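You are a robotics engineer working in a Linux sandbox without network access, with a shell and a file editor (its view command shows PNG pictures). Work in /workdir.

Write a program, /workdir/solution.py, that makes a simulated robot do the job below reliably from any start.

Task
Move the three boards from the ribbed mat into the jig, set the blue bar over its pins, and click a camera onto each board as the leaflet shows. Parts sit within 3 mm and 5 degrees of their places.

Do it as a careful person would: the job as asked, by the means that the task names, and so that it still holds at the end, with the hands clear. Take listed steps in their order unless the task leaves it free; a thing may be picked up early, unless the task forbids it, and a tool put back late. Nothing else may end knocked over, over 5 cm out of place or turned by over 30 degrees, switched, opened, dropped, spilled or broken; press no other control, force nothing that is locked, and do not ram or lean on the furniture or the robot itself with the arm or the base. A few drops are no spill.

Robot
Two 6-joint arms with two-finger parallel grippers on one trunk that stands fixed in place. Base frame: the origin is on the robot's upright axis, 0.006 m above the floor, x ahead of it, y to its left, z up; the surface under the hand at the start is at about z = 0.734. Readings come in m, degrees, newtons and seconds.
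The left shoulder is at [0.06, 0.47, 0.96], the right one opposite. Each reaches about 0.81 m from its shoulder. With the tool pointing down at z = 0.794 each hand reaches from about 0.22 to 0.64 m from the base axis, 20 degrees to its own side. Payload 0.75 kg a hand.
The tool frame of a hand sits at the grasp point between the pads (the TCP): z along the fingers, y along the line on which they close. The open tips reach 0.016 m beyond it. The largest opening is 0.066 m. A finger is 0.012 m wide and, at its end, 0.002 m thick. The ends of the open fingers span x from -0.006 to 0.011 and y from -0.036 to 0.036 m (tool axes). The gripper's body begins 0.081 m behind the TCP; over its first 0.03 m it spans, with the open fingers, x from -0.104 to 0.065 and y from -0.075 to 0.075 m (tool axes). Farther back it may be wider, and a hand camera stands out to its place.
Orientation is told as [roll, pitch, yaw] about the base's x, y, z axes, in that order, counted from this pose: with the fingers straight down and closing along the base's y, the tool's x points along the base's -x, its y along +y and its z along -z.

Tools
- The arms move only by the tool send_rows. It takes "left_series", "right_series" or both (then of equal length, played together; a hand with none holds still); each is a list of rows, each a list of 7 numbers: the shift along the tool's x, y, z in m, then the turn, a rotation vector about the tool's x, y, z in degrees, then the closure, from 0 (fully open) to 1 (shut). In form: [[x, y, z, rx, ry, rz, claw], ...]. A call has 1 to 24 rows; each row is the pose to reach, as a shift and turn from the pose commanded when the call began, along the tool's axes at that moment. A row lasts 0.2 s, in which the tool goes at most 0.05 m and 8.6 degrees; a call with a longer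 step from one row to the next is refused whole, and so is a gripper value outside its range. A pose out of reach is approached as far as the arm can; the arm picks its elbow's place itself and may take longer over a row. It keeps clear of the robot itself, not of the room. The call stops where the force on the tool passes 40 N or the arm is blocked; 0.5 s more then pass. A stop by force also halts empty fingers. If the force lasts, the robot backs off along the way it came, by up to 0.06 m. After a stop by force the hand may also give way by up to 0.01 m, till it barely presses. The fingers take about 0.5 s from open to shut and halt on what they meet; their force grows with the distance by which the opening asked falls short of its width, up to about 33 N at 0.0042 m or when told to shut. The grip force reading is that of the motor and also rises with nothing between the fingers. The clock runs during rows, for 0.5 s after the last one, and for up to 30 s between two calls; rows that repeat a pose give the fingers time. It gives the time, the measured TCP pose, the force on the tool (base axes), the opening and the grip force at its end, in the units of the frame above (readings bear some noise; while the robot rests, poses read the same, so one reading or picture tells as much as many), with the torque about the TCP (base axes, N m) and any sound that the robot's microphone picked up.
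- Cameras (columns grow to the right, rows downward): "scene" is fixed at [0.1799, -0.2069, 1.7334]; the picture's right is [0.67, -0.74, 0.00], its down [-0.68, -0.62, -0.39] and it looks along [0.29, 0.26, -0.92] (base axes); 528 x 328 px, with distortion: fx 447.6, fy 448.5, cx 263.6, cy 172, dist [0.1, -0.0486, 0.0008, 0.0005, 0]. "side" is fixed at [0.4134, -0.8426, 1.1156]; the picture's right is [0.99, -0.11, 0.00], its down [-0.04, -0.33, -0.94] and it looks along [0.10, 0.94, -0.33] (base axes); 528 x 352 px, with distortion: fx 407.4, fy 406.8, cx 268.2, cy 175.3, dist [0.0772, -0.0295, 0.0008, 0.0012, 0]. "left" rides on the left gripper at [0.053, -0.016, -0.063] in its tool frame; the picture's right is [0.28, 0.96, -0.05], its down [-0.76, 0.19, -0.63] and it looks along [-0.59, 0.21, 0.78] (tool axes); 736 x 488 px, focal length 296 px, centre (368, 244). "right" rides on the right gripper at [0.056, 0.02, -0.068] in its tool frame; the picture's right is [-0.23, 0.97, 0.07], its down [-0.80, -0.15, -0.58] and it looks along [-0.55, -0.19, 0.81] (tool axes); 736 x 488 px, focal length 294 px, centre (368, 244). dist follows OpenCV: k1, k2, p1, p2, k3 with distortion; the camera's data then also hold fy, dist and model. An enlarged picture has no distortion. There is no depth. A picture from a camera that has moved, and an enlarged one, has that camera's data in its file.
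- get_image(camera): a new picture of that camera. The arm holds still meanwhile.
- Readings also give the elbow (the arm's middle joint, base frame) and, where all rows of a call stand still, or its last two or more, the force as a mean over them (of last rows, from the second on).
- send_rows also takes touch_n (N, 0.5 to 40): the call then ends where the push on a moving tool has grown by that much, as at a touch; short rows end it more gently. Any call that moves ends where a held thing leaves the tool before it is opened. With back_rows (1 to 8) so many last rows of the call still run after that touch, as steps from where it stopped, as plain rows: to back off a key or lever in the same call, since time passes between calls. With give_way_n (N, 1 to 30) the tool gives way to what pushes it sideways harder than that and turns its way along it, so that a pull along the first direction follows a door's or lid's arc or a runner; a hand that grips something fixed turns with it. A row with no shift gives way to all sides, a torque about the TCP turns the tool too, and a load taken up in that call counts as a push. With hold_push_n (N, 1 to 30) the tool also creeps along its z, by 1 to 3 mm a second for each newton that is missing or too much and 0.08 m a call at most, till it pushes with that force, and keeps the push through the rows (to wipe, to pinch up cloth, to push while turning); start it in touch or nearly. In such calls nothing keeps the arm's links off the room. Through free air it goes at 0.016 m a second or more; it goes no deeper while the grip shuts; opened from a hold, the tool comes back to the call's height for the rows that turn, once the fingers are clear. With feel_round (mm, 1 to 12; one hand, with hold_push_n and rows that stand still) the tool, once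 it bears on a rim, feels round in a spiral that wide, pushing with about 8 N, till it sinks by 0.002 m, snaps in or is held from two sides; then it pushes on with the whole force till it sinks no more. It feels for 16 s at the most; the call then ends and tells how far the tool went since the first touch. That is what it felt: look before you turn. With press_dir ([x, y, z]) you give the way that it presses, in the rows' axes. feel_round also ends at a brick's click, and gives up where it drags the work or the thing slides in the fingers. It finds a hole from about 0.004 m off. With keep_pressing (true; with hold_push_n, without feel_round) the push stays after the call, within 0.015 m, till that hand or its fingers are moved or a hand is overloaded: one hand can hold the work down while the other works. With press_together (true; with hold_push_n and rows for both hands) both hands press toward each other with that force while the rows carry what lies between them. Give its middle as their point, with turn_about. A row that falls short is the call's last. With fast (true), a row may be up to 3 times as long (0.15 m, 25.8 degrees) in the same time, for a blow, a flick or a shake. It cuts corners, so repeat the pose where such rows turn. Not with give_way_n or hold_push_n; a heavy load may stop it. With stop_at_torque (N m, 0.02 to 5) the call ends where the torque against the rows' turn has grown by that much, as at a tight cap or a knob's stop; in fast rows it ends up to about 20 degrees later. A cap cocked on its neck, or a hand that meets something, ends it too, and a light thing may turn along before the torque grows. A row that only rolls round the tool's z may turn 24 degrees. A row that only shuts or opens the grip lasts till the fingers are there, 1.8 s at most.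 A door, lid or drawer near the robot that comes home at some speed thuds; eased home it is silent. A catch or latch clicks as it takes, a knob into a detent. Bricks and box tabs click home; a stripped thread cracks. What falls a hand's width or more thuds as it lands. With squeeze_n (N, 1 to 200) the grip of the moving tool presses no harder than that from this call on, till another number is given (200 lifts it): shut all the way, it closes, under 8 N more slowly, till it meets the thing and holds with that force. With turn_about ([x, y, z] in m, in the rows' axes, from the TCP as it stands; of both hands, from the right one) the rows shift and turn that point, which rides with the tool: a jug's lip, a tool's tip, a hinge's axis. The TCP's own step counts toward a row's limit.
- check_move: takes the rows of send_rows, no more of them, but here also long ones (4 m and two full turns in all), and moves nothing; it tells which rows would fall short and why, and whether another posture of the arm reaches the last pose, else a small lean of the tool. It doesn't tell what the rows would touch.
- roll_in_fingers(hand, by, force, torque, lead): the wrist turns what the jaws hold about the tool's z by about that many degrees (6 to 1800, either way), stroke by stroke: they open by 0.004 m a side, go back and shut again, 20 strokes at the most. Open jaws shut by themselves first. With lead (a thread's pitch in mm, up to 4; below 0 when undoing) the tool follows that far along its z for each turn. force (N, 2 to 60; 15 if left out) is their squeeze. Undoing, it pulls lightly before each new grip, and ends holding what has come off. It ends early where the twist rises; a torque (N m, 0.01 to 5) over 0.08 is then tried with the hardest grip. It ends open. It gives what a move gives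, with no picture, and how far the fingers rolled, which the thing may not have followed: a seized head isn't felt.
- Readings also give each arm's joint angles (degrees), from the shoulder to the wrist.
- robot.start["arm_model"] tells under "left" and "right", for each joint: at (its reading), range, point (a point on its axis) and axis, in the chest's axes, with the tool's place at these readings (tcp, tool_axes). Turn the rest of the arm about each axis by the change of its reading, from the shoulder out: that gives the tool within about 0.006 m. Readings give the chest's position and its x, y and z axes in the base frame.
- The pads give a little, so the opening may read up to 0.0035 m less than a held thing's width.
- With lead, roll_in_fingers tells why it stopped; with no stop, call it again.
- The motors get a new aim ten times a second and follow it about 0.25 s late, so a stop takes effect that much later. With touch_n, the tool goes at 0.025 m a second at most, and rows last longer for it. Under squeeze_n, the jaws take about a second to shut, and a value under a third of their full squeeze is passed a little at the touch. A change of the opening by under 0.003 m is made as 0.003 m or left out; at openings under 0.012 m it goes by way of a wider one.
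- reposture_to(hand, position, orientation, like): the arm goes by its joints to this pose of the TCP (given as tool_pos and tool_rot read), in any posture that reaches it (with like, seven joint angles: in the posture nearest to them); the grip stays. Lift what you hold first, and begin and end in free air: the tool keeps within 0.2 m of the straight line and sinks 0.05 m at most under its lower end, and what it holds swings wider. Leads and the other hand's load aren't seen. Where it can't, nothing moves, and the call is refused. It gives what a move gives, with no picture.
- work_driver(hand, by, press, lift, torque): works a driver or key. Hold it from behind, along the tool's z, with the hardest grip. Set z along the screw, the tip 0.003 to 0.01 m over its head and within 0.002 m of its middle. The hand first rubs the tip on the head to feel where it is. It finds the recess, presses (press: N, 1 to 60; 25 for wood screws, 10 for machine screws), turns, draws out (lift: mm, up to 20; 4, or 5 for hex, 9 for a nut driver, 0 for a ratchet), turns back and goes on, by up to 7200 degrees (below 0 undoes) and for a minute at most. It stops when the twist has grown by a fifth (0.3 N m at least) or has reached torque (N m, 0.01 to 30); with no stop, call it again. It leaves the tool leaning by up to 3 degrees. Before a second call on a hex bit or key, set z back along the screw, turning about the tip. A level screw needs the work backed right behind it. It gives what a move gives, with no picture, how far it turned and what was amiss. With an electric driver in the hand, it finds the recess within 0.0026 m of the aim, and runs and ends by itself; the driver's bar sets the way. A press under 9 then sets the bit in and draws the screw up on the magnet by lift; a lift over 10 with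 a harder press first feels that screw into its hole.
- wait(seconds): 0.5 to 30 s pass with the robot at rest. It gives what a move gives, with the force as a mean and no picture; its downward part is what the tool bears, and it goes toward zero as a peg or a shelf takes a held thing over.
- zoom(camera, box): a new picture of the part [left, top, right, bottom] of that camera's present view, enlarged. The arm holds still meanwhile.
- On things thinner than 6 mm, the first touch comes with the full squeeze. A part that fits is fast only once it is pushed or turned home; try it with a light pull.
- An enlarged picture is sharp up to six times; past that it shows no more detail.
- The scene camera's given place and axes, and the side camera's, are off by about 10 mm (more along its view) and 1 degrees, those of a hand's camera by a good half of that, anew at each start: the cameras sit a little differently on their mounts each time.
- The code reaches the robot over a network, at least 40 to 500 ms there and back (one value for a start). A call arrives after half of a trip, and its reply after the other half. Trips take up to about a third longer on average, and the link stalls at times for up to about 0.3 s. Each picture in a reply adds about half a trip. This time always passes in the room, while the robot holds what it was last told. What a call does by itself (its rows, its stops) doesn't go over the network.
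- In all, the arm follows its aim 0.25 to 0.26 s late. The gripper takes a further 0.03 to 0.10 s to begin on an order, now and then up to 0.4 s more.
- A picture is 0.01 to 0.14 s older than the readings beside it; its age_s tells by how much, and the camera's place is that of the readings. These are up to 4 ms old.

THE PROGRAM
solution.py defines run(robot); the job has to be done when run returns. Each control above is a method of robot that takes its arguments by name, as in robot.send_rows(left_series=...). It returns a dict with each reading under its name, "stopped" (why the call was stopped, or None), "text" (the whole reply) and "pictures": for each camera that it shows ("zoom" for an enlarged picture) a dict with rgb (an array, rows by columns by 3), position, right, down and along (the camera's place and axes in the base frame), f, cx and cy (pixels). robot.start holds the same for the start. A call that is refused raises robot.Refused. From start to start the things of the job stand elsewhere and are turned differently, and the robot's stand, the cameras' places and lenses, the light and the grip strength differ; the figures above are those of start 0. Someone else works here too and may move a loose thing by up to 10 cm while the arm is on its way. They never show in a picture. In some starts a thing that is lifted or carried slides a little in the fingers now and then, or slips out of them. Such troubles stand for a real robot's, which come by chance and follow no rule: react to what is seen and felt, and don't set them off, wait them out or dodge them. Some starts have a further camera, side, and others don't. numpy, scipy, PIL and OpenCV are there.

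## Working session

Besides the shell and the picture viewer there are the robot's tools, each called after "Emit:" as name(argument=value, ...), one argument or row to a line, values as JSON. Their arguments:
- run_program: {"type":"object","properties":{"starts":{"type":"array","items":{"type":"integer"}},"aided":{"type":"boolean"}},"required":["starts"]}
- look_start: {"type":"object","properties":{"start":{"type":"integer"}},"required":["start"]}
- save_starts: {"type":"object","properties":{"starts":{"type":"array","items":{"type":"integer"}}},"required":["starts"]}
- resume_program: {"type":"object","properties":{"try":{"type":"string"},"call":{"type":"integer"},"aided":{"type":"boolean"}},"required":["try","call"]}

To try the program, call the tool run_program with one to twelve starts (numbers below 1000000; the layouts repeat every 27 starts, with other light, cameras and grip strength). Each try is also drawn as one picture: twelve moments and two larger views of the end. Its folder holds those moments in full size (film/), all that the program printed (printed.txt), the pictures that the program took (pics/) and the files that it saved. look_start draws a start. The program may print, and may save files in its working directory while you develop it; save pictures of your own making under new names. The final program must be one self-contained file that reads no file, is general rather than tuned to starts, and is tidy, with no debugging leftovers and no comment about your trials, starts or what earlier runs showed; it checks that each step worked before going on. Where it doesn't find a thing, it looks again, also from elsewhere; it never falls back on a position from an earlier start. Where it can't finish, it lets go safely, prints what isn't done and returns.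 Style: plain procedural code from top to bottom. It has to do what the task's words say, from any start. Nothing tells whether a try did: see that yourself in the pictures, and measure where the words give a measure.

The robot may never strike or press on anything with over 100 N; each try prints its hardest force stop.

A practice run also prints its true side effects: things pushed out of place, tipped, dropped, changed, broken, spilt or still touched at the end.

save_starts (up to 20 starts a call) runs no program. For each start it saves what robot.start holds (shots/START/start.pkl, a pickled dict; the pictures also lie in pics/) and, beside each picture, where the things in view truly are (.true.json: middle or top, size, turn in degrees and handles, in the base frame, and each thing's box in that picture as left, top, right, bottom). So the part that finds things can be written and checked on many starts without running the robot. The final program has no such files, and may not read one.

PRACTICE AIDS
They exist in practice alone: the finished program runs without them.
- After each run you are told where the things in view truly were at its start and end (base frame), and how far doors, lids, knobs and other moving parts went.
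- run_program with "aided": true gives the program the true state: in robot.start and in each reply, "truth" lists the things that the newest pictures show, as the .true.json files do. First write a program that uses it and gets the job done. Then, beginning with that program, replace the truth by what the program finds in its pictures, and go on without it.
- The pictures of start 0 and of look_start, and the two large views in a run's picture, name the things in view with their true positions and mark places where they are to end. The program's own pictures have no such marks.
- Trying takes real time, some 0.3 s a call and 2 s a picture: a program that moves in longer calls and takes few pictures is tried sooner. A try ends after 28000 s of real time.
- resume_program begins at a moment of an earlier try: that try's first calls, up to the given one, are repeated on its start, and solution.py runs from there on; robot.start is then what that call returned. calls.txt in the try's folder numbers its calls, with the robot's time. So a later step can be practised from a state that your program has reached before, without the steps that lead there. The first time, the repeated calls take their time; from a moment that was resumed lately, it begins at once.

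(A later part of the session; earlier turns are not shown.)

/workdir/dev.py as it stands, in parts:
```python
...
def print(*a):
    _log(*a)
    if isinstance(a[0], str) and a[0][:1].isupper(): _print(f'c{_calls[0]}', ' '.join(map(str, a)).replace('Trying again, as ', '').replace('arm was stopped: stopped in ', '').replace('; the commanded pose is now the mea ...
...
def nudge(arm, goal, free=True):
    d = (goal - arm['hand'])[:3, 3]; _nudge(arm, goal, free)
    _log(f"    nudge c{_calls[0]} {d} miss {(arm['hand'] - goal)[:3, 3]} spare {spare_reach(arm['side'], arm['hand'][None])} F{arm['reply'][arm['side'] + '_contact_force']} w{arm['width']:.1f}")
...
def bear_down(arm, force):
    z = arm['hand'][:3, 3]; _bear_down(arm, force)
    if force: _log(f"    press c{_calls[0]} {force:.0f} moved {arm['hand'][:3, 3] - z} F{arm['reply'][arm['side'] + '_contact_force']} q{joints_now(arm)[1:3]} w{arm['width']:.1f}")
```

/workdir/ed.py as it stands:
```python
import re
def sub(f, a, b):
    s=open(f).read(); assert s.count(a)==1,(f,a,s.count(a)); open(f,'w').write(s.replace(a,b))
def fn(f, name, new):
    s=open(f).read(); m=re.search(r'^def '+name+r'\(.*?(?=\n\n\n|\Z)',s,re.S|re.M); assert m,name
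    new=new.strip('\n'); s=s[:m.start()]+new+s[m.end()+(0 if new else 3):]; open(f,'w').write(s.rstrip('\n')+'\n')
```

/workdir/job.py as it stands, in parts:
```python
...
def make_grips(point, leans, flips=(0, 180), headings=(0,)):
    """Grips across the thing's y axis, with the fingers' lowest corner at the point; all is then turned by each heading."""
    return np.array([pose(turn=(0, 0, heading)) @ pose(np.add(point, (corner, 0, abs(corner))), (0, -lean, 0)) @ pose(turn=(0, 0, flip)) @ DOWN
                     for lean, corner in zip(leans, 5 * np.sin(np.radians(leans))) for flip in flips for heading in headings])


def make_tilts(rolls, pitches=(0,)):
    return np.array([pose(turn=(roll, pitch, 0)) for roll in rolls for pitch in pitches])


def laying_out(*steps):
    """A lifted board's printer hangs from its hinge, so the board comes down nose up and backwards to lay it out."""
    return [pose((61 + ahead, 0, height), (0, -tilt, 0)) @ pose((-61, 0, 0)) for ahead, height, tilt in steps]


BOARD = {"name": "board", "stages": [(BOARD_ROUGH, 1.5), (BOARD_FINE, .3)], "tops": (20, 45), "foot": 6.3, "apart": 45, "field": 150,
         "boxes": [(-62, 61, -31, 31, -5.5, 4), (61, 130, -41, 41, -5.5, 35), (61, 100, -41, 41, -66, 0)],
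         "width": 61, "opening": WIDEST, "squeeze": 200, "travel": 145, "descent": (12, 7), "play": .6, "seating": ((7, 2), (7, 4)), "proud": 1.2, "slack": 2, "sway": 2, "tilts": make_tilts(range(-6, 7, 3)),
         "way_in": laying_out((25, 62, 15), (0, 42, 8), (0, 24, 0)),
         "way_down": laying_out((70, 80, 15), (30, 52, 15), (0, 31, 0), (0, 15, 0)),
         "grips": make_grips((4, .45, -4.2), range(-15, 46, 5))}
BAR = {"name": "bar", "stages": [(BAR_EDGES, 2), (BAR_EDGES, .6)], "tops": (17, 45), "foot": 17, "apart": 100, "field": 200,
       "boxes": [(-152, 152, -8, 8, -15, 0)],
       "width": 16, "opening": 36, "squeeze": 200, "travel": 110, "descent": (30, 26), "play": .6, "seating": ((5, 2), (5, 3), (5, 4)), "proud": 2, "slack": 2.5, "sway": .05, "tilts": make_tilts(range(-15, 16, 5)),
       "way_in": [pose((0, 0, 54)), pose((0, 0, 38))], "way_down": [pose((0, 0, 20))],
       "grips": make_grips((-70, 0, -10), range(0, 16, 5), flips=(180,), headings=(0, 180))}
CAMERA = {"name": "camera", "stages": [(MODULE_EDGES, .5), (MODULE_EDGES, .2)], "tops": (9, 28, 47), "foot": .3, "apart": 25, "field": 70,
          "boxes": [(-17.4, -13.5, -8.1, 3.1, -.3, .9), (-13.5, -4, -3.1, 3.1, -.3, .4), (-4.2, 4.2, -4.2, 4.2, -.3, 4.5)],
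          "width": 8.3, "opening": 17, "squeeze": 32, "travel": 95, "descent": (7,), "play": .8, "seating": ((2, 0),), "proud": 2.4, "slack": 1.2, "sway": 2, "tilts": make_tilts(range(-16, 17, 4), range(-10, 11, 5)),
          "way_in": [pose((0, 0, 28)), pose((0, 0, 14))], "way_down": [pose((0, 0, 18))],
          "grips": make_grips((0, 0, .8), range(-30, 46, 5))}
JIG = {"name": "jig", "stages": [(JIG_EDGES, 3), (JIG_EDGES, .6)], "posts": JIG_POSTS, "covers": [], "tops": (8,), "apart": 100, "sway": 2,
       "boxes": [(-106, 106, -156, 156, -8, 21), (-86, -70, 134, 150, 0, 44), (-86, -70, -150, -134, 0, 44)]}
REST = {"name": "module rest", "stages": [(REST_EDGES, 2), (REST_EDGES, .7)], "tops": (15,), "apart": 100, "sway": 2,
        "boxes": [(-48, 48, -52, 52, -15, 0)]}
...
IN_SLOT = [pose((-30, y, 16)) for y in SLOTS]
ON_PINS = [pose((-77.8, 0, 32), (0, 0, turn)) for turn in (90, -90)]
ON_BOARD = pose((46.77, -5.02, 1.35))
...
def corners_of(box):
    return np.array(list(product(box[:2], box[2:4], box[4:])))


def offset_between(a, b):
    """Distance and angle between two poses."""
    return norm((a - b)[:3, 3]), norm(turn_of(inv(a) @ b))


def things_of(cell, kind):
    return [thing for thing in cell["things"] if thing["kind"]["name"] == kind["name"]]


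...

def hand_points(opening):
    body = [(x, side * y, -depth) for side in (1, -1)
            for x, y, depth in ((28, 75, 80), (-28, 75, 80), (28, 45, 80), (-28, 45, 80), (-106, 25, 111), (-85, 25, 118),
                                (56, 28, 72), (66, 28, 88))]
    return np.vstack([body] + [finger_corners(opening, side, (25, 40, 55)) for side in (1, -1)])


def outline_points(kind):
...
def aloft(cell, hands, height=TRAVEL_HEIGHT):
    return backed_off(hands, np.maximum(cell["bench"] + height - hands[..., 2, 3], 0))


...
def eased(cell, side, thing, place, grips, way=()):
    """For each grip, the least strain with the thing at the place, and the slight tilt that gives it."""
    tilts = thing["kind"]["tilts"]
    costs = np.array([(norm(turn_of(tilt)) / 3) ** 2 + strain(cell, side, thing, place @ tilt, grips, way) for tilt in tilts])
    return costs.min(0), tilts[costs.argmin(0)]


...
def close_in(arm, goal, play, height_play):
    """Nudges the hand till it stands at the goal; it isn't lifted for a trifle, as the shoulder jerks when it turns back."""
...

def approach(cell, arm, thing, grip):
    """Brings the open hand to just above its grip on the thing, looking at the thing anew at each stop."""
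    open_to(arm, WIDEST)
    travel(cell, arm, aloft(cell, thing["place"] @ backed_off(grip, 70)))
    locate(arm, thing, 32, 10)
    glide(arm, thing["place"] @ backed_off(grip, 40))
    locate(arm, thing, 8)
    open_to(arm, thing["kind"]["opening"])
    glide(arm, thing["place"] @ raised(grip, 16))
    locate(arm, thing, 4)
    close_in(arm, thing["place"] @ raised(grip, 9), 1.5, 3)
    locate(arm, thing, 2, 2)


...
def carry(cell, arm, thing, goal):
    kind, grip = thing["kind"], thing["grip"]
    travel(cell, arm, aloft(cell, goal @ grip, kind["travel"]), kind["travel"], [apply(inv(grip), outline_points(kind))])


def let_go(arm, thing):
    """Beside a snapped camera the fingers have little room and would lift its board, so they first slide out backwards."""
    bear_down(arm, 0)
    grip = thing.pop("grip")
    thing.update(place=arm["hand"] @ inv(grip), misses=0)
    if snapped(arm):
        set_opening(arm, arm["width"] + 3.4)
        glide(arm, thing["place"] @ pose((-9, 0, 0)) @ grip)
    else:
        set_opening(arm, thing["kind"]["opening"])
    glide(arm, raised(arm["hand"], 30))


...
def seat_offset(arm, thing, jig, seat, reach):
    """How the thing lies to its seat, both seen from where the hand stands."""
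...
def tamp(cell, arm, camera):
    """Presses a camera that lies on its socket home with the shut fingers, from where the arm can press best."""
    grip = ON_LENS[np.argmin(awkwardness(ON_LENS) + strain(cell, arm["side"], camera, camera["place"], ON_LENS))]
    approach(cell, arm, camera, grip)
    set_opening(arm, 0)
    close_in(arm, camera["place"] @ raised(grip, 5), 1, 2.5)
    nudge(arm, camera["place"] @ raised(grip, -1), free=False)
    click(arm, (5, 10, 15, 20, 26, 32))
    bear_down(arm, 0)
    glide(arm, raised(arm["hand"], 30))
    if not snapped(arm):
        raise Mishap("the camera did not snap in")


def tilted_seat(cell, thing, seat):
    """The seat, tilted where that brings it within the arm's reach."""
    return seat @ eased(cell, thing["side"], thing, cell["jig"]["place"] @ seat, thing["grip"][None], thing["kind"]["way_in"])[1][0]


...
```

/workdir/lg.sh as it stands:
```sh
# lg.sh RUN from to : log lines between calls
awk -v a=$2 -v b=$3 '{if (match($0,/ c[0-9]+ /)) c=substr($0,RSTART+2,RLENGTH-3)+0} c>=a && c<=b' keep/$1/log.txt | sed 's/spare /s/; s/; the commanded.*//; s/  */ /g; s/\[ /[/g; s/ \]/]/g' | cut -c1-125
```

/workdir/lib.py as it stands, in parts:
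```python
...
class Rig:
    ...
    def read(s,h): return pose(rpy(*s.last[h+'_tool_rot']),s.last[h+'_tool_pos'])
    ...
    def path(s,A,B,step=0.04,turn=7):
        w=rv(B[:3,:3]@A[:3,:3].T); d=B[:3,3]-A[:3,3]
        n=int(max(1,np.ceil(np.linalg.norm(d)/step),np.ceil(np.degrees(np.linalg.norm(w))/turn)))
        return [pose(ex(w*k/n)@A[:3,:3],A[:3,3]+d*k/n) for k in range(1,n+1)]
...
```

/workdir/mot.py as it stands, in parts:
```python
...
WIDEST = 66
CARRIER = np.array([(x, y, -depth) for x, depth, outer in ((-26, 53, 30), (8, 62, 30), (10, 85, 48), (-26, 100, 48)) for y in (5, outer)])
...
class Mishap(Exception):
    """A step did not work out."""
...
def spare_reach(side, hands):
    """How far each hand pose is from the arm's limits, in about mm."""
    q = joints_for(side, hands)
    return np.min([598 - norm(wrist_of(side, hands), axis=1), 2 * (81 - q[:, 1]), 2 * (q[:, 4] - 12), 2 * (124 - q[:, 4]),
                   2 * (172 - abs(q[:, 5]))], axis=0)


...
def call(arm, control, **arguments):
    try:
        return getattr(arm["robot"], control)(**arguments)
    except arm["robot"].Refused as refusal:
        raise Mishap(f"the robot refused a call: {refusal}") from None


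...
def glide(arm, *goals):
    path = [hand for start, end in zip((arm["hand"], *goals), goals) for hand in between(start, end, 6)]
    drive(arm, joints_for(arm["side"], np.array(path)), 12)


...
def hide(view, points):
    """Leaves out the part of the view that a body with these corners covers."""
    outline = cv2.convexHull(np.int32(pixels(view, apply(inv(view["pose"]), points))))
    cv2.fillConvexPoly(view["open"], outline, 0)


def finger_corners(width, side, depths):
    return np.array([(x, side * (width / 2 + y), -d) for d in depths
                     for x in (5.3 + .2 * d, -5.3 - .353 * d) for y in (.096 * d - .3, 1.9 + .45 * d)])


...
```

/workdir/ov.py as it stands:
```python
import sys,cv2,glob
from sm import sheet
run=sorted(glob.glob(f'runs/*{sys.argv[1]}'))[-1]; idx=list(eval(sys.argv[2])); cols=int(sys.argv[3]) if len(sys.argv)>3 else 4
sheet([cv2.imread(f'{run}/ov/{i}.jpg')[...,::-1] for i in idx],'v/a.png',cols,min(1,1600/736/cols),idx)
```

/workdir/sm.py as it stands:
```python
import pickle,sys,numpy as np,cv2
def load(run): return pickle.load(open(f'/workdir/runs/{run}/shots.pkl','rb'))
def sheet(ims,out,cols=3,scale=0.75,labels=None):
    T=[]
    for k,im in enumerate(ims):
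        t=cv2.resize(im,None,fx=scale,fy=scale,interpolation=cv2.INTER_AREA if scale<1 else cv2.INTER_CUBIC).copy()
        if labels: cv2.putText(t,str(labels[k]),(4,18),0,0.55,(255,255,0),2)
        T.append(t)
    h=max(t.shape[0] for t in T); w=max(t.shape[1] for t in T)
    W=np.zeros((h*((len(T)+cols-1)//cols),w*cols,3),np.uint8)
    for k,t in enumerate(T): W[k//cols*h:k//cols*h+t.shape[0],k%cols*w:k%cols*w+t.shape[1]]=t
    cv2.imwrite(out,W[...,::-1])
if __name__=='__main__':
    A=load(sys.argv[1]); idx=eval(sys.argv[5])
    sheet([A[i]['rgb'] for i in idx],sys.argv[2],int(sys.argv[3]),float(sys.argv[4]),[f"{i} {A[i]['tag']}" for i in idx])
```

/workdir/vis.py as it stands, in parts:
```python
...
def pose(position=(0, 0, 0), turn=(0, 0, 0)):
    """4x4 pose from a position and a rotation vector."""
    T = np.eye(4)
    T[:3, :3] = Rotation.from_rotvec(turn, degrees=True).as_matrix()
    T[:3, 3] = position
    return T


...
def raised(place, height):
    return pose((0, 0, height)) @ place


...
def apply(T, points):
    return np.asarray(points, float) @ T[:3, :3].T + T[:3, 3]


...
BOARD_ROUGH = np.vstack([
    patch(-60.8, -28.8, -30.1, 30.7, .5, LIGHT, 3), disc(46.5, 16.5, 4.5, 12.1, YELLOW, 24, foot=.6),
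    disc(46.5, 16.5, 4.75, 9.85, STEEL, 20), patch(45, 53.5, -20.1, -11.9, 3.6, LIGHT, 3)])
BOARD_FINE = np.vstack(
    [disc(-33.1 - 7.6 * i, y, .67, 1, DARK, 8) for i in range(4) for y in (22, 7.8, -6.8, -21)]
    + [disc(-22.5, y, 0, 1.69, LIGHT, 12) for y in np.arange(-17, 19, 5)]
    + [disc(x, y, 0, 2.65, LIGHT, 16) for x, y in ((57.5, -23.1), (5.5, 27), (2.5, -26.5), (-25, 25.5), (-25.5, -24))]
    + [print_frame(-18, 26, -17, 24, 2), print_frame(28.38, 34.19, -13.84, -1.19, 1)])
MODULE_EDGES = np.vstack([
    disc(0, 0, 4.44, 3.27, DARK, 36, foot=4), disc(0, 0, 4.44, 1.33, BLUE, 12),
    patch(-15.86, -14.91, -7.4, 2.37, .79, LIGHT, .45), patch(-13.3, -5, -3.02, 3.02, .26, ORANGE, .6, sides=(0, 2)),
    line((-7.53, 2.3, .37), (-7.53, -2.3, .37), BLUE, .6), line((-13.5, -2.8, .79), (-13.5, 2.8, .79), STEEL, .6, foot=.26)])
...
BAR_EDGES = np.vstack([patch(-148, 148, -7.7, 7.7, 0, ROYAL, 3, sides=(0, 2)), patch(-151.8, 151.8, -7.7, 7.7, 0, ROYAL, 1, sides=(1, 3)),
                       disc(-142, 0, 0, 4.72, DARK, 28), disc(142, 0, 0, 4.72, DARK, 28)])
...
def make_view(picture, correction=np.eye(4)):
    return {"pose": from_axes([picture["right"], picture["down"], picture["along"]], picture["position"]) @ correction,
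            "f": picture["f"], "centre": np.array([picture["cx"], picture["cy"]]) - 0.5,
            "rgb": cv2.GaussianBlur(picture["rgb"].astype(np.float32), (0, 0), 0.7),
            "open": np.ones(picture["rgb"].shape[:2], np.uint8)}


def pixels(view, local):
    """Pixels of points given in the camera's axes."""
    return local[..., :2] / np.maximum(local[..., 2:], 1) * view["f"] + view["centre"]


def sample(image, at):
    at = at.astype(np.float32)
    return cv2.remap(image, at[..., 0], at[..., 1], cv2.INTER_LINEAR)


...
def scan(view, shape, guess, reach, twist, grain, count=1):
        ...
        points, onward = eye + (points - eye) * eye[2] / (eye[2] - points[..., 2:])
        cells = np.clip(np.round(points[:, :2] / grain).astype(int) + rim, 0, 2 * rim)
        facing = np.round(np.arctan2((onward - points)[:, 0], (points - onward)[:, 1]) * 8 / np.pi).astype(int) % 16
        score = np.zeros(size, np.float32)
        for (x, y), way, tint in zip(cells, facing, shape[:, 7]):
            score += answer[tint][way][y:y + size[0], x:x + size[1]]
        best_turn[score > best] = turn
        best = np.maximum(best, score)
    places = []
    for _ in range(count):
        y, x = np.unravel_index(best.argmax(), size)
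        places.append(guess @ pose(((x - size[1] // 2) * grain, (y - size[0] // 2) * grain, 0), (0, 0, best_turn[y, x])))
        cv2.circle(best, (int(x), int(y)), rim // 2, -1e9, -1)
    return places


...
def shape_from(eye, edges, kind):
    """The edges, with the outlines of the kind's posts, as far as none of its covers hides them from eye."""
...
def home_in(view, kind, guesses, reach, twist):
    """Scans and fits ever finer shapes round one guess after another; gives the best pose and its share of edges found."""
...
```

View /workdir/v/a.png

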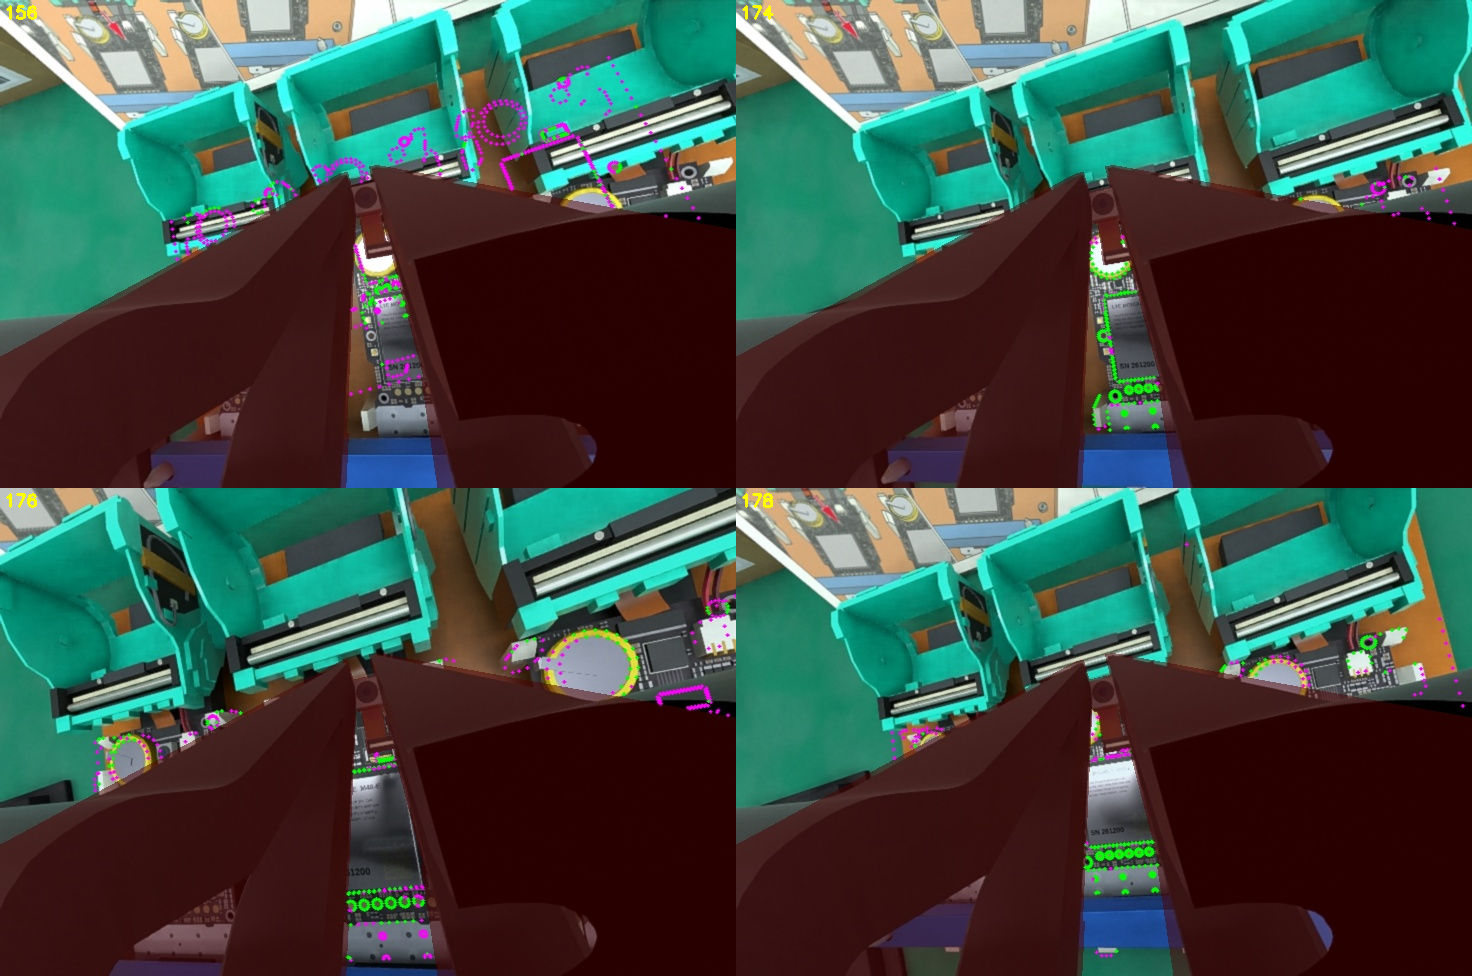

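```bash
cd /workdir && python ov.py 039_start7 "(95,97,99,101,103,104)" 2
```

```text
(no output)
```

View /workdir/v/a.png

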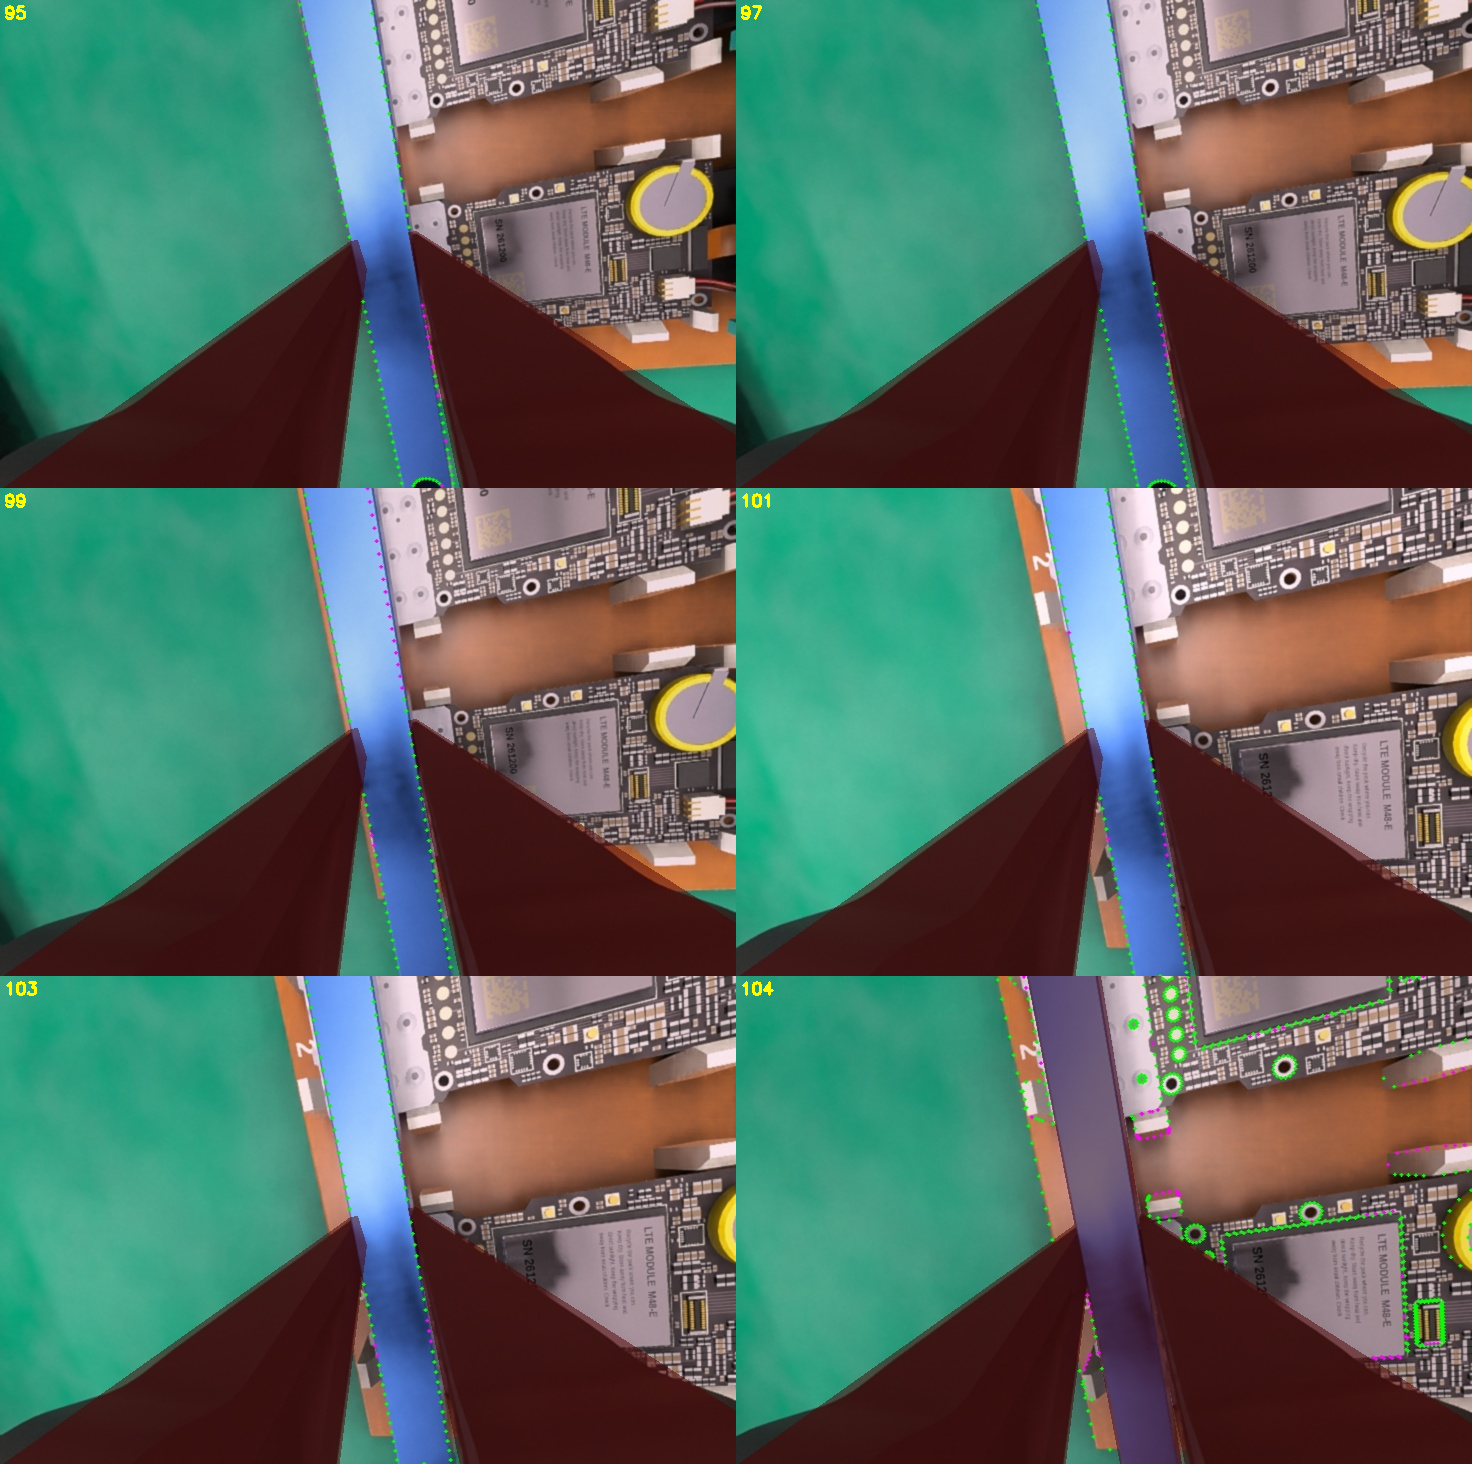

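```bash
cd /workdir && sh lg.sh 039_start1 508 530 | grep -v check_hold; python ov.py 039_start1 "(180,182,184,188)" 2
```

```text
 #178 c508 jig bring_over r42 q0.60 d[0.8 -0.6 6.8] [-1.8 -3.2 -0.8]
bring_over camera [-2. -3.9 57.2] [1.6 3.2 0.7]
 #180 c511 jig bring_over r8 q0.73 d[-1.9 4.2 -1.1] [-1.8 -0.7 0.5]
bring_over camera [1.1 -4.6 28.] [2.3 0.9 -0.4]
 #182 c514 jig bring_over r8 q0.67 d[0. 1.2 0.9] [0.1 -0.1 0.]
bring_over camera [0.3 -1.5 13.4] [0.4 0.4 0.]
 nudge c515 [0. 0.5 -6.4] miss [-0. 0.6 -0.1] s[19.6] F[0.4, -1.7, 0.2] w7.2
 #184 c517 jig set_in r2 q0.72 d[-0.3 0.7 -0.2] [-0. 0. 0.1]
set_in camera [0.6 -0.6 7.1] [1.2 0.2 -0.1]
 nudge c518 [-0.4 0.1 -7.7] miss [0.4 0. 2.] s[18.2] F[-1.4, -0.9, 1.6] w7.2
 press c519 2 moved [0. -0.1 -0.4] F[-0.2, 0.4, 5.9] q[71.9 42.1] w7.2
 #186 c521 jig press_home r3 q0.73 d[-0.1 0.2 -0.] [0.1 -0. 0.]
press_home camera [0.5 -0.3 1.1] [1.1 0.1 -0.1]
 !! 522 ['heard: snap'] None
 press c522 8 moved [-1.4 -0.3 -0.8] F[1.2, 0.9, 9.5] q[71.9 42.3] w7.2
 out c525 moved [-9.4 -2.4 -2.2] w11.0
 out c526 moved [0.1 -0.4 29.7] w11.0
 #187 c528 camera on_seat r16 q1.00 d[0.1 -2. 0.4] [-0.1 -0.1 0.2]
 #188 c529 jig on_seat r16 q0.67 d[0.1 -1.9 0.4] [0.1 0. -0.3]
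check camera [0. 0.1 0.] [-0.3 -0.1 0.5]
== state 529 camera cpu 97
plan camera [643.8 -296.1 764.] cost 3.1 right lean 25 flip 
plan camera [616.6 -253.1 760.6] cost 3.3 right lean 25 flip 
```

View /workdir/v/a.png

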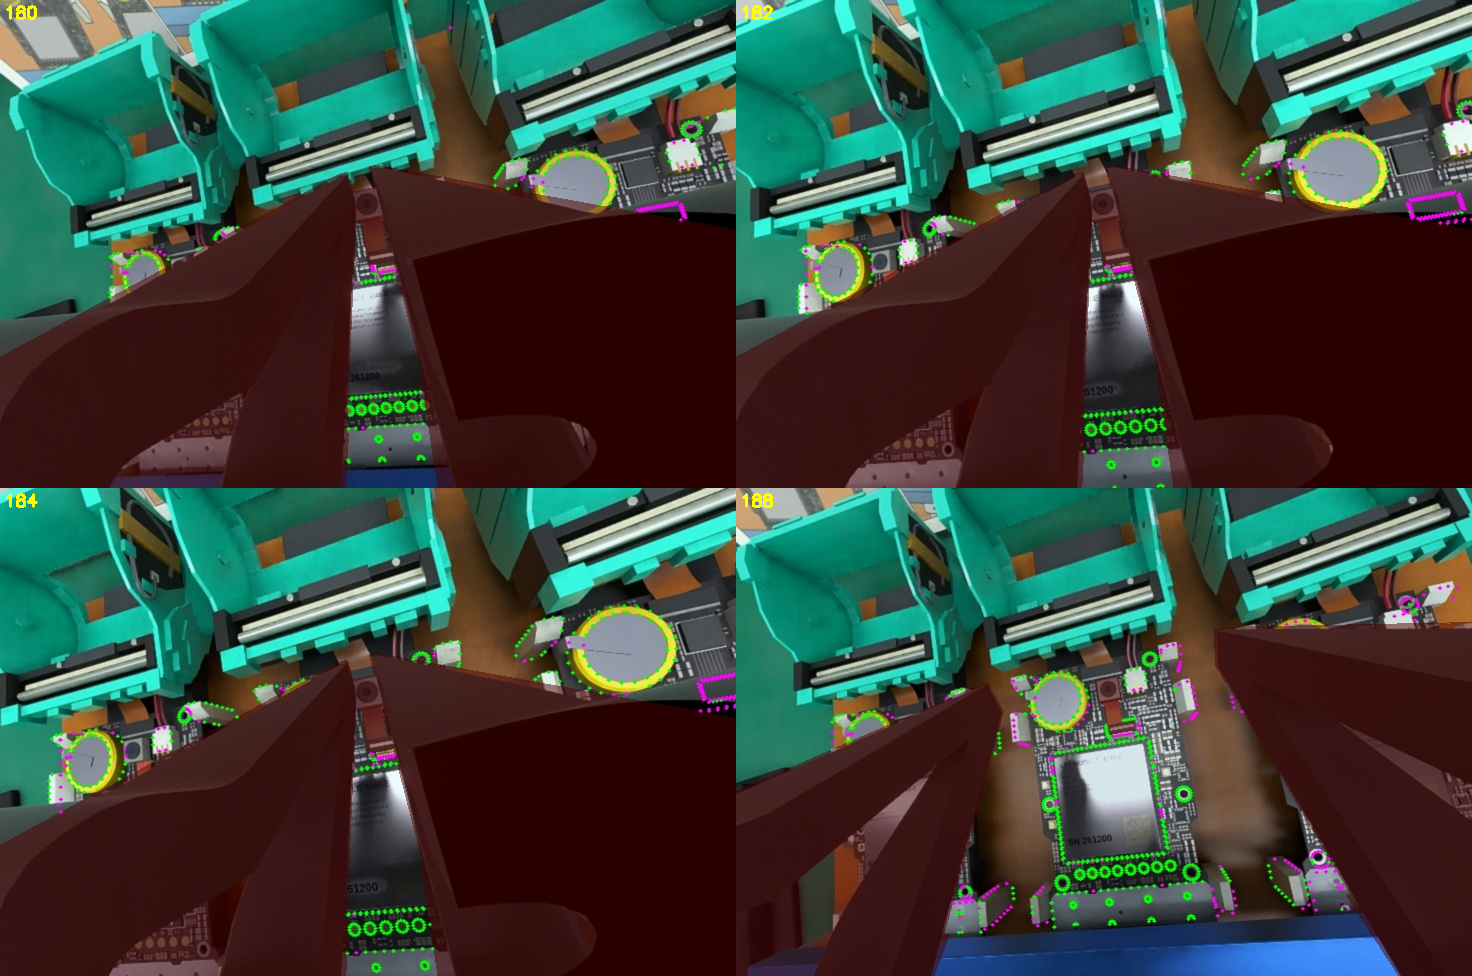

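```bash
cd /workdir && cp job.py job_039.py && cat > /tmp/e.py <<'EOF'
import sys; sys.path.insert(0,'/workdir')
from ed import *
# masks
fn('mot.py','look','''
def hide_fingers(view, arm):
    for side in (1, -1):
        hide(view, apply(arm["hand"], finger_corners(arm["width"], side, (-.3, 70))))
        hide(view, apply(arm["hand"], (CARRIER + (0, arm["width"] / 2, 0)) * (1, side, 1)))


def look(arm, points=None, fingers=False):
    """A picture of the hand's camera, enlarged to the points if there are any."""
    camera, lens = arm["hand"] @ arm["mount"], arm["lens"]
    if points is None:
        picture = call(arm, "get_image", camera=arm["side"])["pictures"][arm["side"]]
    else:
        size = np.array(lens["open"].shape[::-1])
        at = np.clip(pixels(lens, apply(inv(camera), points)), 0, size)
        extent = size * np.clip((np.ptp(at, axis=0) / size).max(), 1 / 6, 1)
        corner = np.clip((at.min(0) + at.max(0) - extent) / 2, 0, size - extent)
        picture = call(arm, "zoom", camera=arm["side"], box=[*corner.tolist(), *(corner + extent).tolist()])["pictures"]["zoom"]
    view = {**make_view(picture), "pose": camera}
    if not fingers:
        hide_fingers(view, arm)
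    return view
''')
fn('job.py','sight','''
def hide_thing(view, thing):
    for box in thing["kind"]["boxes"]:
        hide(view, apply(thing["place"], corners_of(box)))


def sight(arm, kind, guesses, reach, twist, cover=None):
    """Looks closely for a thing near the guesses; gives its pose and how well it was made out."""
    edges = kind["stages"][-1][0]
    view = look(arm, apply(guesses[0], np.vstack([edges[:, :3] + (x, y, 0) for x in (-reach, reach) for y in (-reach, reach)])))
    if cover:
        hide_thing(view, cover)
    return home_in(view, kind, guesses, reach, twist)
''')
fn('job.py','bring_over','''
def lookout(cell, arm, thing, place):
    """Where to carry the thing, near the place, so that it and the fingers leave much of the jig in view."""
    view = {**arm["lens"], "pose": arm["hand"] @ arm["mount"], "open": arm["lens"]["open"].copy()}
    hide_fingers(view, arm)
    hide_thing(view, thing)
    shifts = np.array(list(product((0, -40, -80), range(-80, 81, 40), [0])))
    hands = aloft(cell, np.array([pose(shift) @ place @ thing["grip"] for shift in shifts]), thing["kind"]["travel"])
    edges = apply(cell["jig"]["place"], cell["jig"]["kind"]["stages"][0][0][None, :, :3])
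    shown = [sample(view["open"], pixels(view, apply(inv(hand @ arm["mount"]), edges))).mean() for hand in hands]
    if 0: print(np.reshape(shown, (3, 5)).round(2))
    merits = 1000 * np.minimum(shown, 0.35) - norm(shifts, axis=1) + 20 * np.minimum(spare_reach(arm["side"], hands), 5)
    return pose(shifts[merits.argmax()]) @ place


def bring_over(cell, arm, thing, seat):
    """Carries the held thing to just above its seat, unless it all but lies there; gives the seat as the hand can reach it."""
    kind, jig = thing["kind"], cell["jig"]
    if offset_between(jig["place"] @ seat, thing["place"])[0] < 35:
        distance, angle = offset_between(np.eye(4), seat_offset(arm, thing, jig, seat, 32))
        if distance < 9 and angle < 20:
            return tilted_seat(cell, thing, seat)
    carry(cell, arm, thing, lookout(cell, arm, thing, jig["place"] @ tilted_seat(cell, thing, seat) @ kind["way_in"][0]))
    seat_offset(arm, thing, jig, seat, 32 + 10 * thing.get("misses", 0))
    goal = tilted_seat(cell, thing, seat)
    carry(cell, arm, thing, jig["place"] @ goal @ kind["way_in"][0])
    for steps, reach in (kind["way_in"][:1], 14), (kind["way_in"][1:], 8):
        glide(arm, *(jig["place"] @ goal @ step @ thing["grip"] for step in steps))
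        seat_offset(arm, thing, jig, seat, reach)
    return goal
''')
EOF
python /tmp/e.py && cat > /tmp/t.py <<'EOF'
import sys; sys.path.insert(0,'/workdir')
import pickle,glob,re
src=open('job.py').read().replace('if 0: print','if 1: print'); exec(src)
KINDS = {k['name']: k for k in (BOARD, BAR, CAMERA, JIG, REST)}
np.set_printoptions(suppress=True,precision=2,linewidth=200)
def load(f):
    cell=pickle.load(open(f,'rb'))
    for t in cell['things']: t['kind'] = dict(JIG, stages=t.pop('stages'), covers=t.pop('covers')) if 'stages' in t else KINDS[t['kind']]
    for a in cell['arms'].values(): a['lens']['open'] = np.ones(a['lens']['shape'], np.uint8)
    cell['jig'] = things_of(cell, JIG)[0]; return cell
for run in ('039_start4','039_start1'):
  for f in sorted(glob.glob(f'keep/{run}/state*.pkl'),key=lambda s:int(re.findall(r'\d+',s)[-1]))[:(5 if '4' in run[4:] else 13)]:
    cell=load(f); held=[t for t in cell['things'] if 'grip' in t]
    if not held: continue
    t=held[0]; arm=cell['arms'][t['side']]; n=sum('seat' in x for x in things_of(cell,t['kind']))
    seat={'board':IN_SLOT[n],'bar':ON_PINS[0],'camera':IN_SLOT[n]@ON_BOARD}[t['kind']['name']]
    if t['kind']['name']=='bar': continue
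    p=cell['jig']['place']@seat@t['kind']['way_in'][0]
    print(f,t['kind']['name'],n,t['side'],(lookout(cell,arm,t,p)-p)[:2,3])
EOF
python /tmp/t.py
```

```text
[[0.25 0.29 0.3  0.31 0.28]
 [0.25 0.31 0.33 0.3  0.29]
 [0.2  0.28 0.28 0.25 0.24]]
keep/039_start4/state45.pkl board 0 left [0. 0.]
[[0.25 0.32 0.25 0.21 0.18]
 [0.23 0.27 0.3  0.3  0.19]
 [0.23 0.27 0.31 0.3  0.23]]
keep/039_start4/state93.pkl board 1 left [-40.   0.]
[[0.25 0.33 0.25 0.21 0.18]
 [0.23 0.27 0.3  0.29 0.19]
 [0.23 0.28 0.31 0.3  0.23]]
keep/039_start4/state101.pkl board 1 left [-40.   0.]
[[0.29 0.3  0.32 0.38 0.46]
 [0.33 0.34 0.36 0.47 0.56]
 [0.32 0.36 0.4  0.52 0.64]]
keep/039_start1/state43.pkl board 0 left [0. 0.]
[[0.2  0.21 0.22 0.16 0.16]
 [0.3  0.3  0.22 0.2  0.22]
 [0.36 0.31 0.21 0.16 0.2 ]]
keep/039_start1/state114.pkl board 1 right [-40. -40.]
[[0.39 0.43 0.34 0.26 0.23]
 [0.42 0.43 0.36 0.27 0.23]
 [0.5  0.52 0.37 0.29 0.2 ]]
keep/039_start1/state194.pkl board 2 right [0. 0.]
[[0.53 0.51 0.54 0.56 0.6 ]
 [0.67 0.64 0.69 0.74 0.75]
 [0.77 0.79 0.78 0.84 0.87]]
keep/039_start1/state319.pkl camera 0 left [0. 0.]
[[0.48 0.46 0.51 0.58 0.61]
 [0.67 0.62 0.66 0.72 0.72]
 [0.8  0.8  0.79 0.82 0.83]]
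keep/039_start1/state388.pkl camera 0 left [0. 0.]
[[0.39 0.35 0.34 0.29 0.26]
 [0.54 0.52 0.51 0.45 0.37]
 [0.63 0.6  0.52 0.47 0.42]]
keep/039_start1/state432.pkl camera 1 right [0. 0.]
```

```bash
cd /workdir && cat > /tmp/e.py <<'EOF'
import sys; sys.path.insert(0,'/workdir')
from ed import *
fn('job.py','lookout','''
def lookout(cell, arm, thing, place):
    """Where to carry the thing, near the place, so that it and the fingers leave much of the jig in view."""
    jig, view = cell["jig"], {**arm["lens"], "pose": arm["hand"] @ arm["mount"], "open": arm["lens"]["open"].copy()}
    hide_fingers(view, arm)
    hide_thing(view, thing)
    shifts, shown = np.array(list(product((0, -40, -80), range(-80, 81, 40), [0]))), []
    hands = aloft(cell, np.array([pose(shift) @ place @ thing["grip"] for shift in shifts]), thing["kind"]["travel"])
    for camera in inv(jig["place"]) @ hands @ arm["mount"]:
        edges = shape_from(camera[:3, 3], jig["kind"]["stages"][0][0], jig["kind"])
        shown.append(sample(view["open"], pixels(view, apply(inv(camera), edges[None, :, :3]))).sum())
    if 0: print(np.reshape(shown, (3, 5)).round(2))
    merits = np.minimum(shown, 200) - norm(shifts, axis=1) / 4 + 10 * np.minimum(spare_reach(arm["side"], hands), 5)
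    return pose(shifts[merits.argmax()]) @ place
''')
EOF
python /tmp/e.py; python /tmp/t.py; grep "jig bring_over r[34]" keep/039_start4/log.txt | head -4
```

```text
[[221 241 247 255 272]
 [159 212 250 238 260]
 [179 239 286 250 286]]
keep/039_start4/state45.pkl board 0 left [0. 0.]
[[199 147 114 102 155]
 [170 193 191 198 172]
 [195 182 192 196 223]]
keep/039_start4/state93.pkl board 1 left [-40.  40.]
[[198 147 111 103 156]
 [172 193 191 197 171]
 [202 189 188 195 222]]
keep/039_start4/state101.pkl board 1 left [-40.  40.]
[[208 232 232 295 352]
 [206 240 275 351 448]
 [243 293 361 466 581]]
keep/039_start1/state43.pkl board 0 left [0. 0.]
[[ 84 103 119 107  91]
 [142 179 173 191 212]
 [143 165 148 198 221]]
keep/039_start1/state114.pkl board 1 right [-40.  80.]
[[280 271 183 196 150]
 [290 215 195 176 177]
 [407 319 226 164 138]]
keep/039_start1/state194.pkl board 2 right [  0. -40.]
[[376 341 367 382 394]
 [497 478 520 572 539]
 [688 637 661 704 690]]
keep/039_start1/state319.pkl camera 0 left [0. 0.]
[[315 300 317 383 381]
 [478 453 526 565 518]
 [643 607 636 661 673]]
keep/039_start1/state388.pkl camera 0 left [0. 0.]
[[224 167 122 145 104]
 [401 405 366 331 272]
 [475 476 426 396 400]]
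keep/039_start1/state432.pkl camera 1 right [-40.   0.]
  #17 c50 jig bring_over r32 q0.76 d[-7.9 11.2 -9.7] [-0.6  1.2 -0.2]
  #37 c99 jig bring_over r32 q0.27 d[ -3.9  -8.2 -13.9] [ 0.6 -0.2 -7.5]
  #39 c104 jig bring_over r42 q0.27 d[ -3.9  -8.8 -14. ] [ 0.7  0.  -7.5]
  #47 c136 jig bring_over r32 q0.18 d[ -2.9  -6.5 -11.9] [-0.1 -0.6 -7.3]
```

```bash
cd /workdir && cat > /tmp/e.py <<'EOF'
import sys; sys.path.insert(0,'/workdir')
from ed import *
J='job.py'
sub(J,'''    if 0: print(np.reshape(shown, (3, 5)).round(2))
    merits = np.minimum(shown, 200) - norm(shifts, axis=1) / 4 + 10 * np.minimum(spare_reach(arm["side"], hands), 5)
    return pose(shifts[merits.argmax()]) @ place''','''    merits = np.minimum(shown, 300) - norm(shifts, axis=1) / 2 + 10 * np.minimum(spare_reach(arm["side"], hands), 5)
    return pose(shifts[np.argsort(-merits)[2 * thing.get("misses", 0) % 7]]) @ place''')
s=open(J).read(); a=s.index('BOARD = {'); b=s.index('JIG = {')
s=s[:a]+'''BOARD = {"name": "board", "stages": [(BOARD_ROUGH, 1.5), (BOARD_FINE, .3)], "tops": (20, 45), "sway": 2, "apart": 45, "field": 150,
         "boxes": [(-62, 61, -31, 31, -5.5, 4), (61, 130, -41, 41, -5.5, 35), (61, 100, -41, 41, -66, 0)], "foot": 6.3,
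         "grips": np.vstack([make_grips((4, .45, -4.2), range(-15, 46, 5)), make_grips((4, .45, -4.2), (-35, -25), flips=(0,))]),
         "width": 61, "opening": WIDEST, "squeeze": 200, "take_tilts": make_tilts((-2, 0, 2)), "put_tilts": make_tilts(range(-6, 7, 3)),
         "travel": 145, "way_in": laying_out((25, 62, 15), (0, 42, 8), (0, 24, 0)),
         "way_down": laying_out((70, 80, 15), (30, 52, 15), (0, 31, 0), (0, 15, 0)),
         "descent": (12, 7), "play": .6, "seating": ((7, 2), (7, 4)), "proud": 1.2, "slack": 2}
BAR = {"name": "bar", "stages": [(BAR_EDGES, 2), (BAR_EDGES, .6)], "tops": (17, 45), "sway": .05, "apart": 100, "field": 200,
       "boxes": [(-152, 152, -8, 8, -15, 0)], "foot": 17,
       "grips": make_grips((-74, 0, -10), (-5, 0, 5), flips=(180,), headings=(0, 180)),
       "width": 16, "opening": 36, "squeeze": 200, "take_tilts": make_tilts(range(-15, 16, 5)), "put_tilts": make_tilts(range(-15, 16, 5)),
       "travel": 110, "way_in": [pose((0, 0, 54)), pose((0, 0, 38))], "way_down": [pose((0, 0, 20))],
       "descent": (30, 26), "play": .6, "seating": ((5, 2), (5, 3), (5, 4)), "proud": 2, "slack": 8}
CAMERA = {"name": "camera", "stages": [(MODULE_EDGES, .5), (MODULE_EDGES, .2)], "tops": (9, 28, 47), "sway": 2, "apart": 25, "field": 70,
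          "boxes": [(-17.4, -13.5, -8.1, 3.1, -.3, .9), (-13.5, -4, -3.1, 3.1, -.3, .4), (-4.2, 4.2, -4.2, 4.2, -.3, 4.5)], "foot": .3,
          "grips": make_grips((0, 0, .8), range(-30, 46, 5)),
          "width": 8.3, "opening": 17, "squeeze": 32, "take_tilts": make_tilts(range(-12, 13, 4), (-5, 0, 5)),
          "put_tilts": make_tilts(range(-14, 15, 2), range(-10, 11, 5)),
          "travel": 95, "way_in": [pose((0, 0, 28)), pose((0, 0, 14))], "way_down": [pose((0, 0, 18))],
          "descent": (7,), "play": .8, "seating": ((2, 0),), "proud": 2.4, "slack": 1.2}
'''+s[b:]
open(J,'w').write(s)
sub(J,'tilts = thing["kind"]["tilts"]','tilts = thing["kind"]["put_tilts" if way else "take_tilts"]')
fn(J,'hand_points','''
def hand_points(opening):
    body = [(x, side * y, -depth) for side in (1, -1)
            for x, y, depth in (*product((28, -28), (15, 30, 45, 60, 75), [80]), (-106, 25, 111), (-85, 25, 118), (56, 28, 72), (66, 28, 88))]
    corners = np.vstack([finger_corners(opening, side, (25, 36, 47, 58, 69)) for side in (1, -1)])
    return np.vstack([body, corners, (corners[::2] + corners[1::2]) / 2])
''')
sub(J,'''    close_in(arm, camera["place"] @ raised(grip, 5), 1, 2.5)
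    nudge(arm, camera["place"] @ raised(grip, -1), free=False)
''','''    touch(arm, camera["place"] @ grip)
''')
sub(J,'''def approach(cell''','''def touch(arm, goal):
    """Sets the hand down on what lies under it at the goal."""
    for _ in range(5):
        close_in(arm, raised(goal, 5), 1, 2.5)
        nudge(arm, raised(goal, -1.5), free=False)
        if offset_between(arm["hand"], goal)[0] < 1.6:
            return
    raise Mishap("the fingers did not land where they should")


def approach(cell''')
sub(J,'''            break
        bear_down(arm, 0)
    else:
        raise Mishap(f"the {kind['name']} does not go home")''','''            break
        bear_down(arm, 0)
        glide(arm, raised(arm["hand"], kind["descent"][0]))
    else:
        raise Mishap(f"the {kind['name']} does not go home")''')
sub('vis.py','''    places = []
    for _ in range(count):''','''    best -= np.float32(0.002 * best.max() * norm(np.indices(size).T / size - 0.5, axis=2).T)
    places = []
    for _ in range(count):''')
EOF
python /tmp/e.py; (python dry.py "(24,2,3,15,13,26)" & python dry.py "(4,1,8,0,5,6)"; wait); grep -n "plan bar" keep/03[59]*/log.txt | cut -c1-100
```

```text
24 L15f(290,125)>R35f=13 L-15n(290,50)>R20f=3 L15f(290,25)>R10f=2 |R-5n=1| R45f=20 R30f=2 R20f=1
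2 L5n(290,-50)>R20f=4 L-5f(290,0)>R5f=2 L-15f(270,-75)>R-10n=2 |R5f=1| R35f=4 R20f=2 R15f=2
3 L20f=4 L20f(270,-100)>R35f=12 L-5f(270,-25)>R15f=2 |R5f=3| R15f(410,-75)>L40f=4 R45f=20 R30f=2
4 L10f=1 L35f=6 L25f(290,-125)>R15f=2 |L5f=1| R15f(390,-25)>L25f=1 R15f(370,-25)>L40f=12 R25f=4
1 L25f=4 L5f(310,-25)>R35f=6 L-25n(290,-125)>R15f=3 |R-5n=4| R5f(330,-125)>L40f=5 R45f=10 R30f=3
15 L15f=2 L35f=10 L15f(290,150)>R30f=7 |L5f=4| R15f(410,-50)>L30f=2 R15f(330,-150)>L45f=23 R10f(310,-300)>R45f=7
8 R25f=7 L5f(290,-50)>R0n=2 L5f(290,-50)>R-10n=1 |R-5n=1| R25f=3 R20f=2 R25f=5
13 L15f=2 L35f=11 L10f(330,75)>R20f=3 |R-5n=4| R-15n(370,-50)>L30f=2 R-15n(390,-75)>L40f=28 R30f=3
0 L15f(310,100)>R35f=9 L10f(290,50)>R20f=3 L-5n(290,0)>R10f=2 |R5f=1| R45f=14 R-10n(370,-75)>R35f=3 R15f=5
26 L20f=3 L-0f(310,-50)>R40f=12 L15f(290,-75)>R20f=2 |R-5n=4| R-15n(370,-75)>L35f=3 R45f=26 R-10n(390,-75)>R30f=2
5 L10f=2 L30f=7 L15f(290,-50)>R15f=1 |R-5n=1| R15f(350,-25)>L25f=1 R45f=12 R20f=4
6 L15f(310,-75)>R15f=1 L-10n(290,25)>R5f=2 L10f(290,25)>R0n=2 |R-5n=1| R25f=1 R20f=1 R-10n(350,-225)>R30f=3
keep/035_start12/log.txt:176:plan bar [365.2  86.4 768.2] cost 0.6 right lean -15 normal 
keep/035_start13/log.txt:169:plan bar [331.8 -78.2 749.2] cost 0.8 right lean -15 normal 
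keep/035_start15/log.txt:154:plan bar [346.  -22.5 778.2] cost 0.8 left lean -15 normal 
keep/035_start24/log.txt:162:plan bar [387.4 -70.8 782. ] cost 0.5 right lean -15 normal 
keep/035_start6/log.txt:203:plan bar [ 440.  -314.8  765.5] cost 1.1 right lean 10 flip 
keep/039_start0/log.txt:199:plan bar [ 362.  -155.1  756.9] cost 0.5 right lean -15 normal 
keep/039_start1/log.txt:173:plan bar [ 391.  -162.2  763.2] cost 0.6 right lean -10 normal 
keep/039_start15/log.txt:147:plan bar [344.4 -21.  773.4] cost 0.8 left lean -15 normal 
keep/039_start5/log.txt:153:plan bar [408.5 -51.6 745.6] cost 0.9 right lean -15 normal 
keep/039_start7/log.txt:178:plan bar [ 357.1 -328.5  748.7] cost 0.7 right lean -15 normal 
keep/039_start7/log.txt:243:plan bar [ 482.4 -136.7  769.3] cost 1.1 right lean -10 normal 
```

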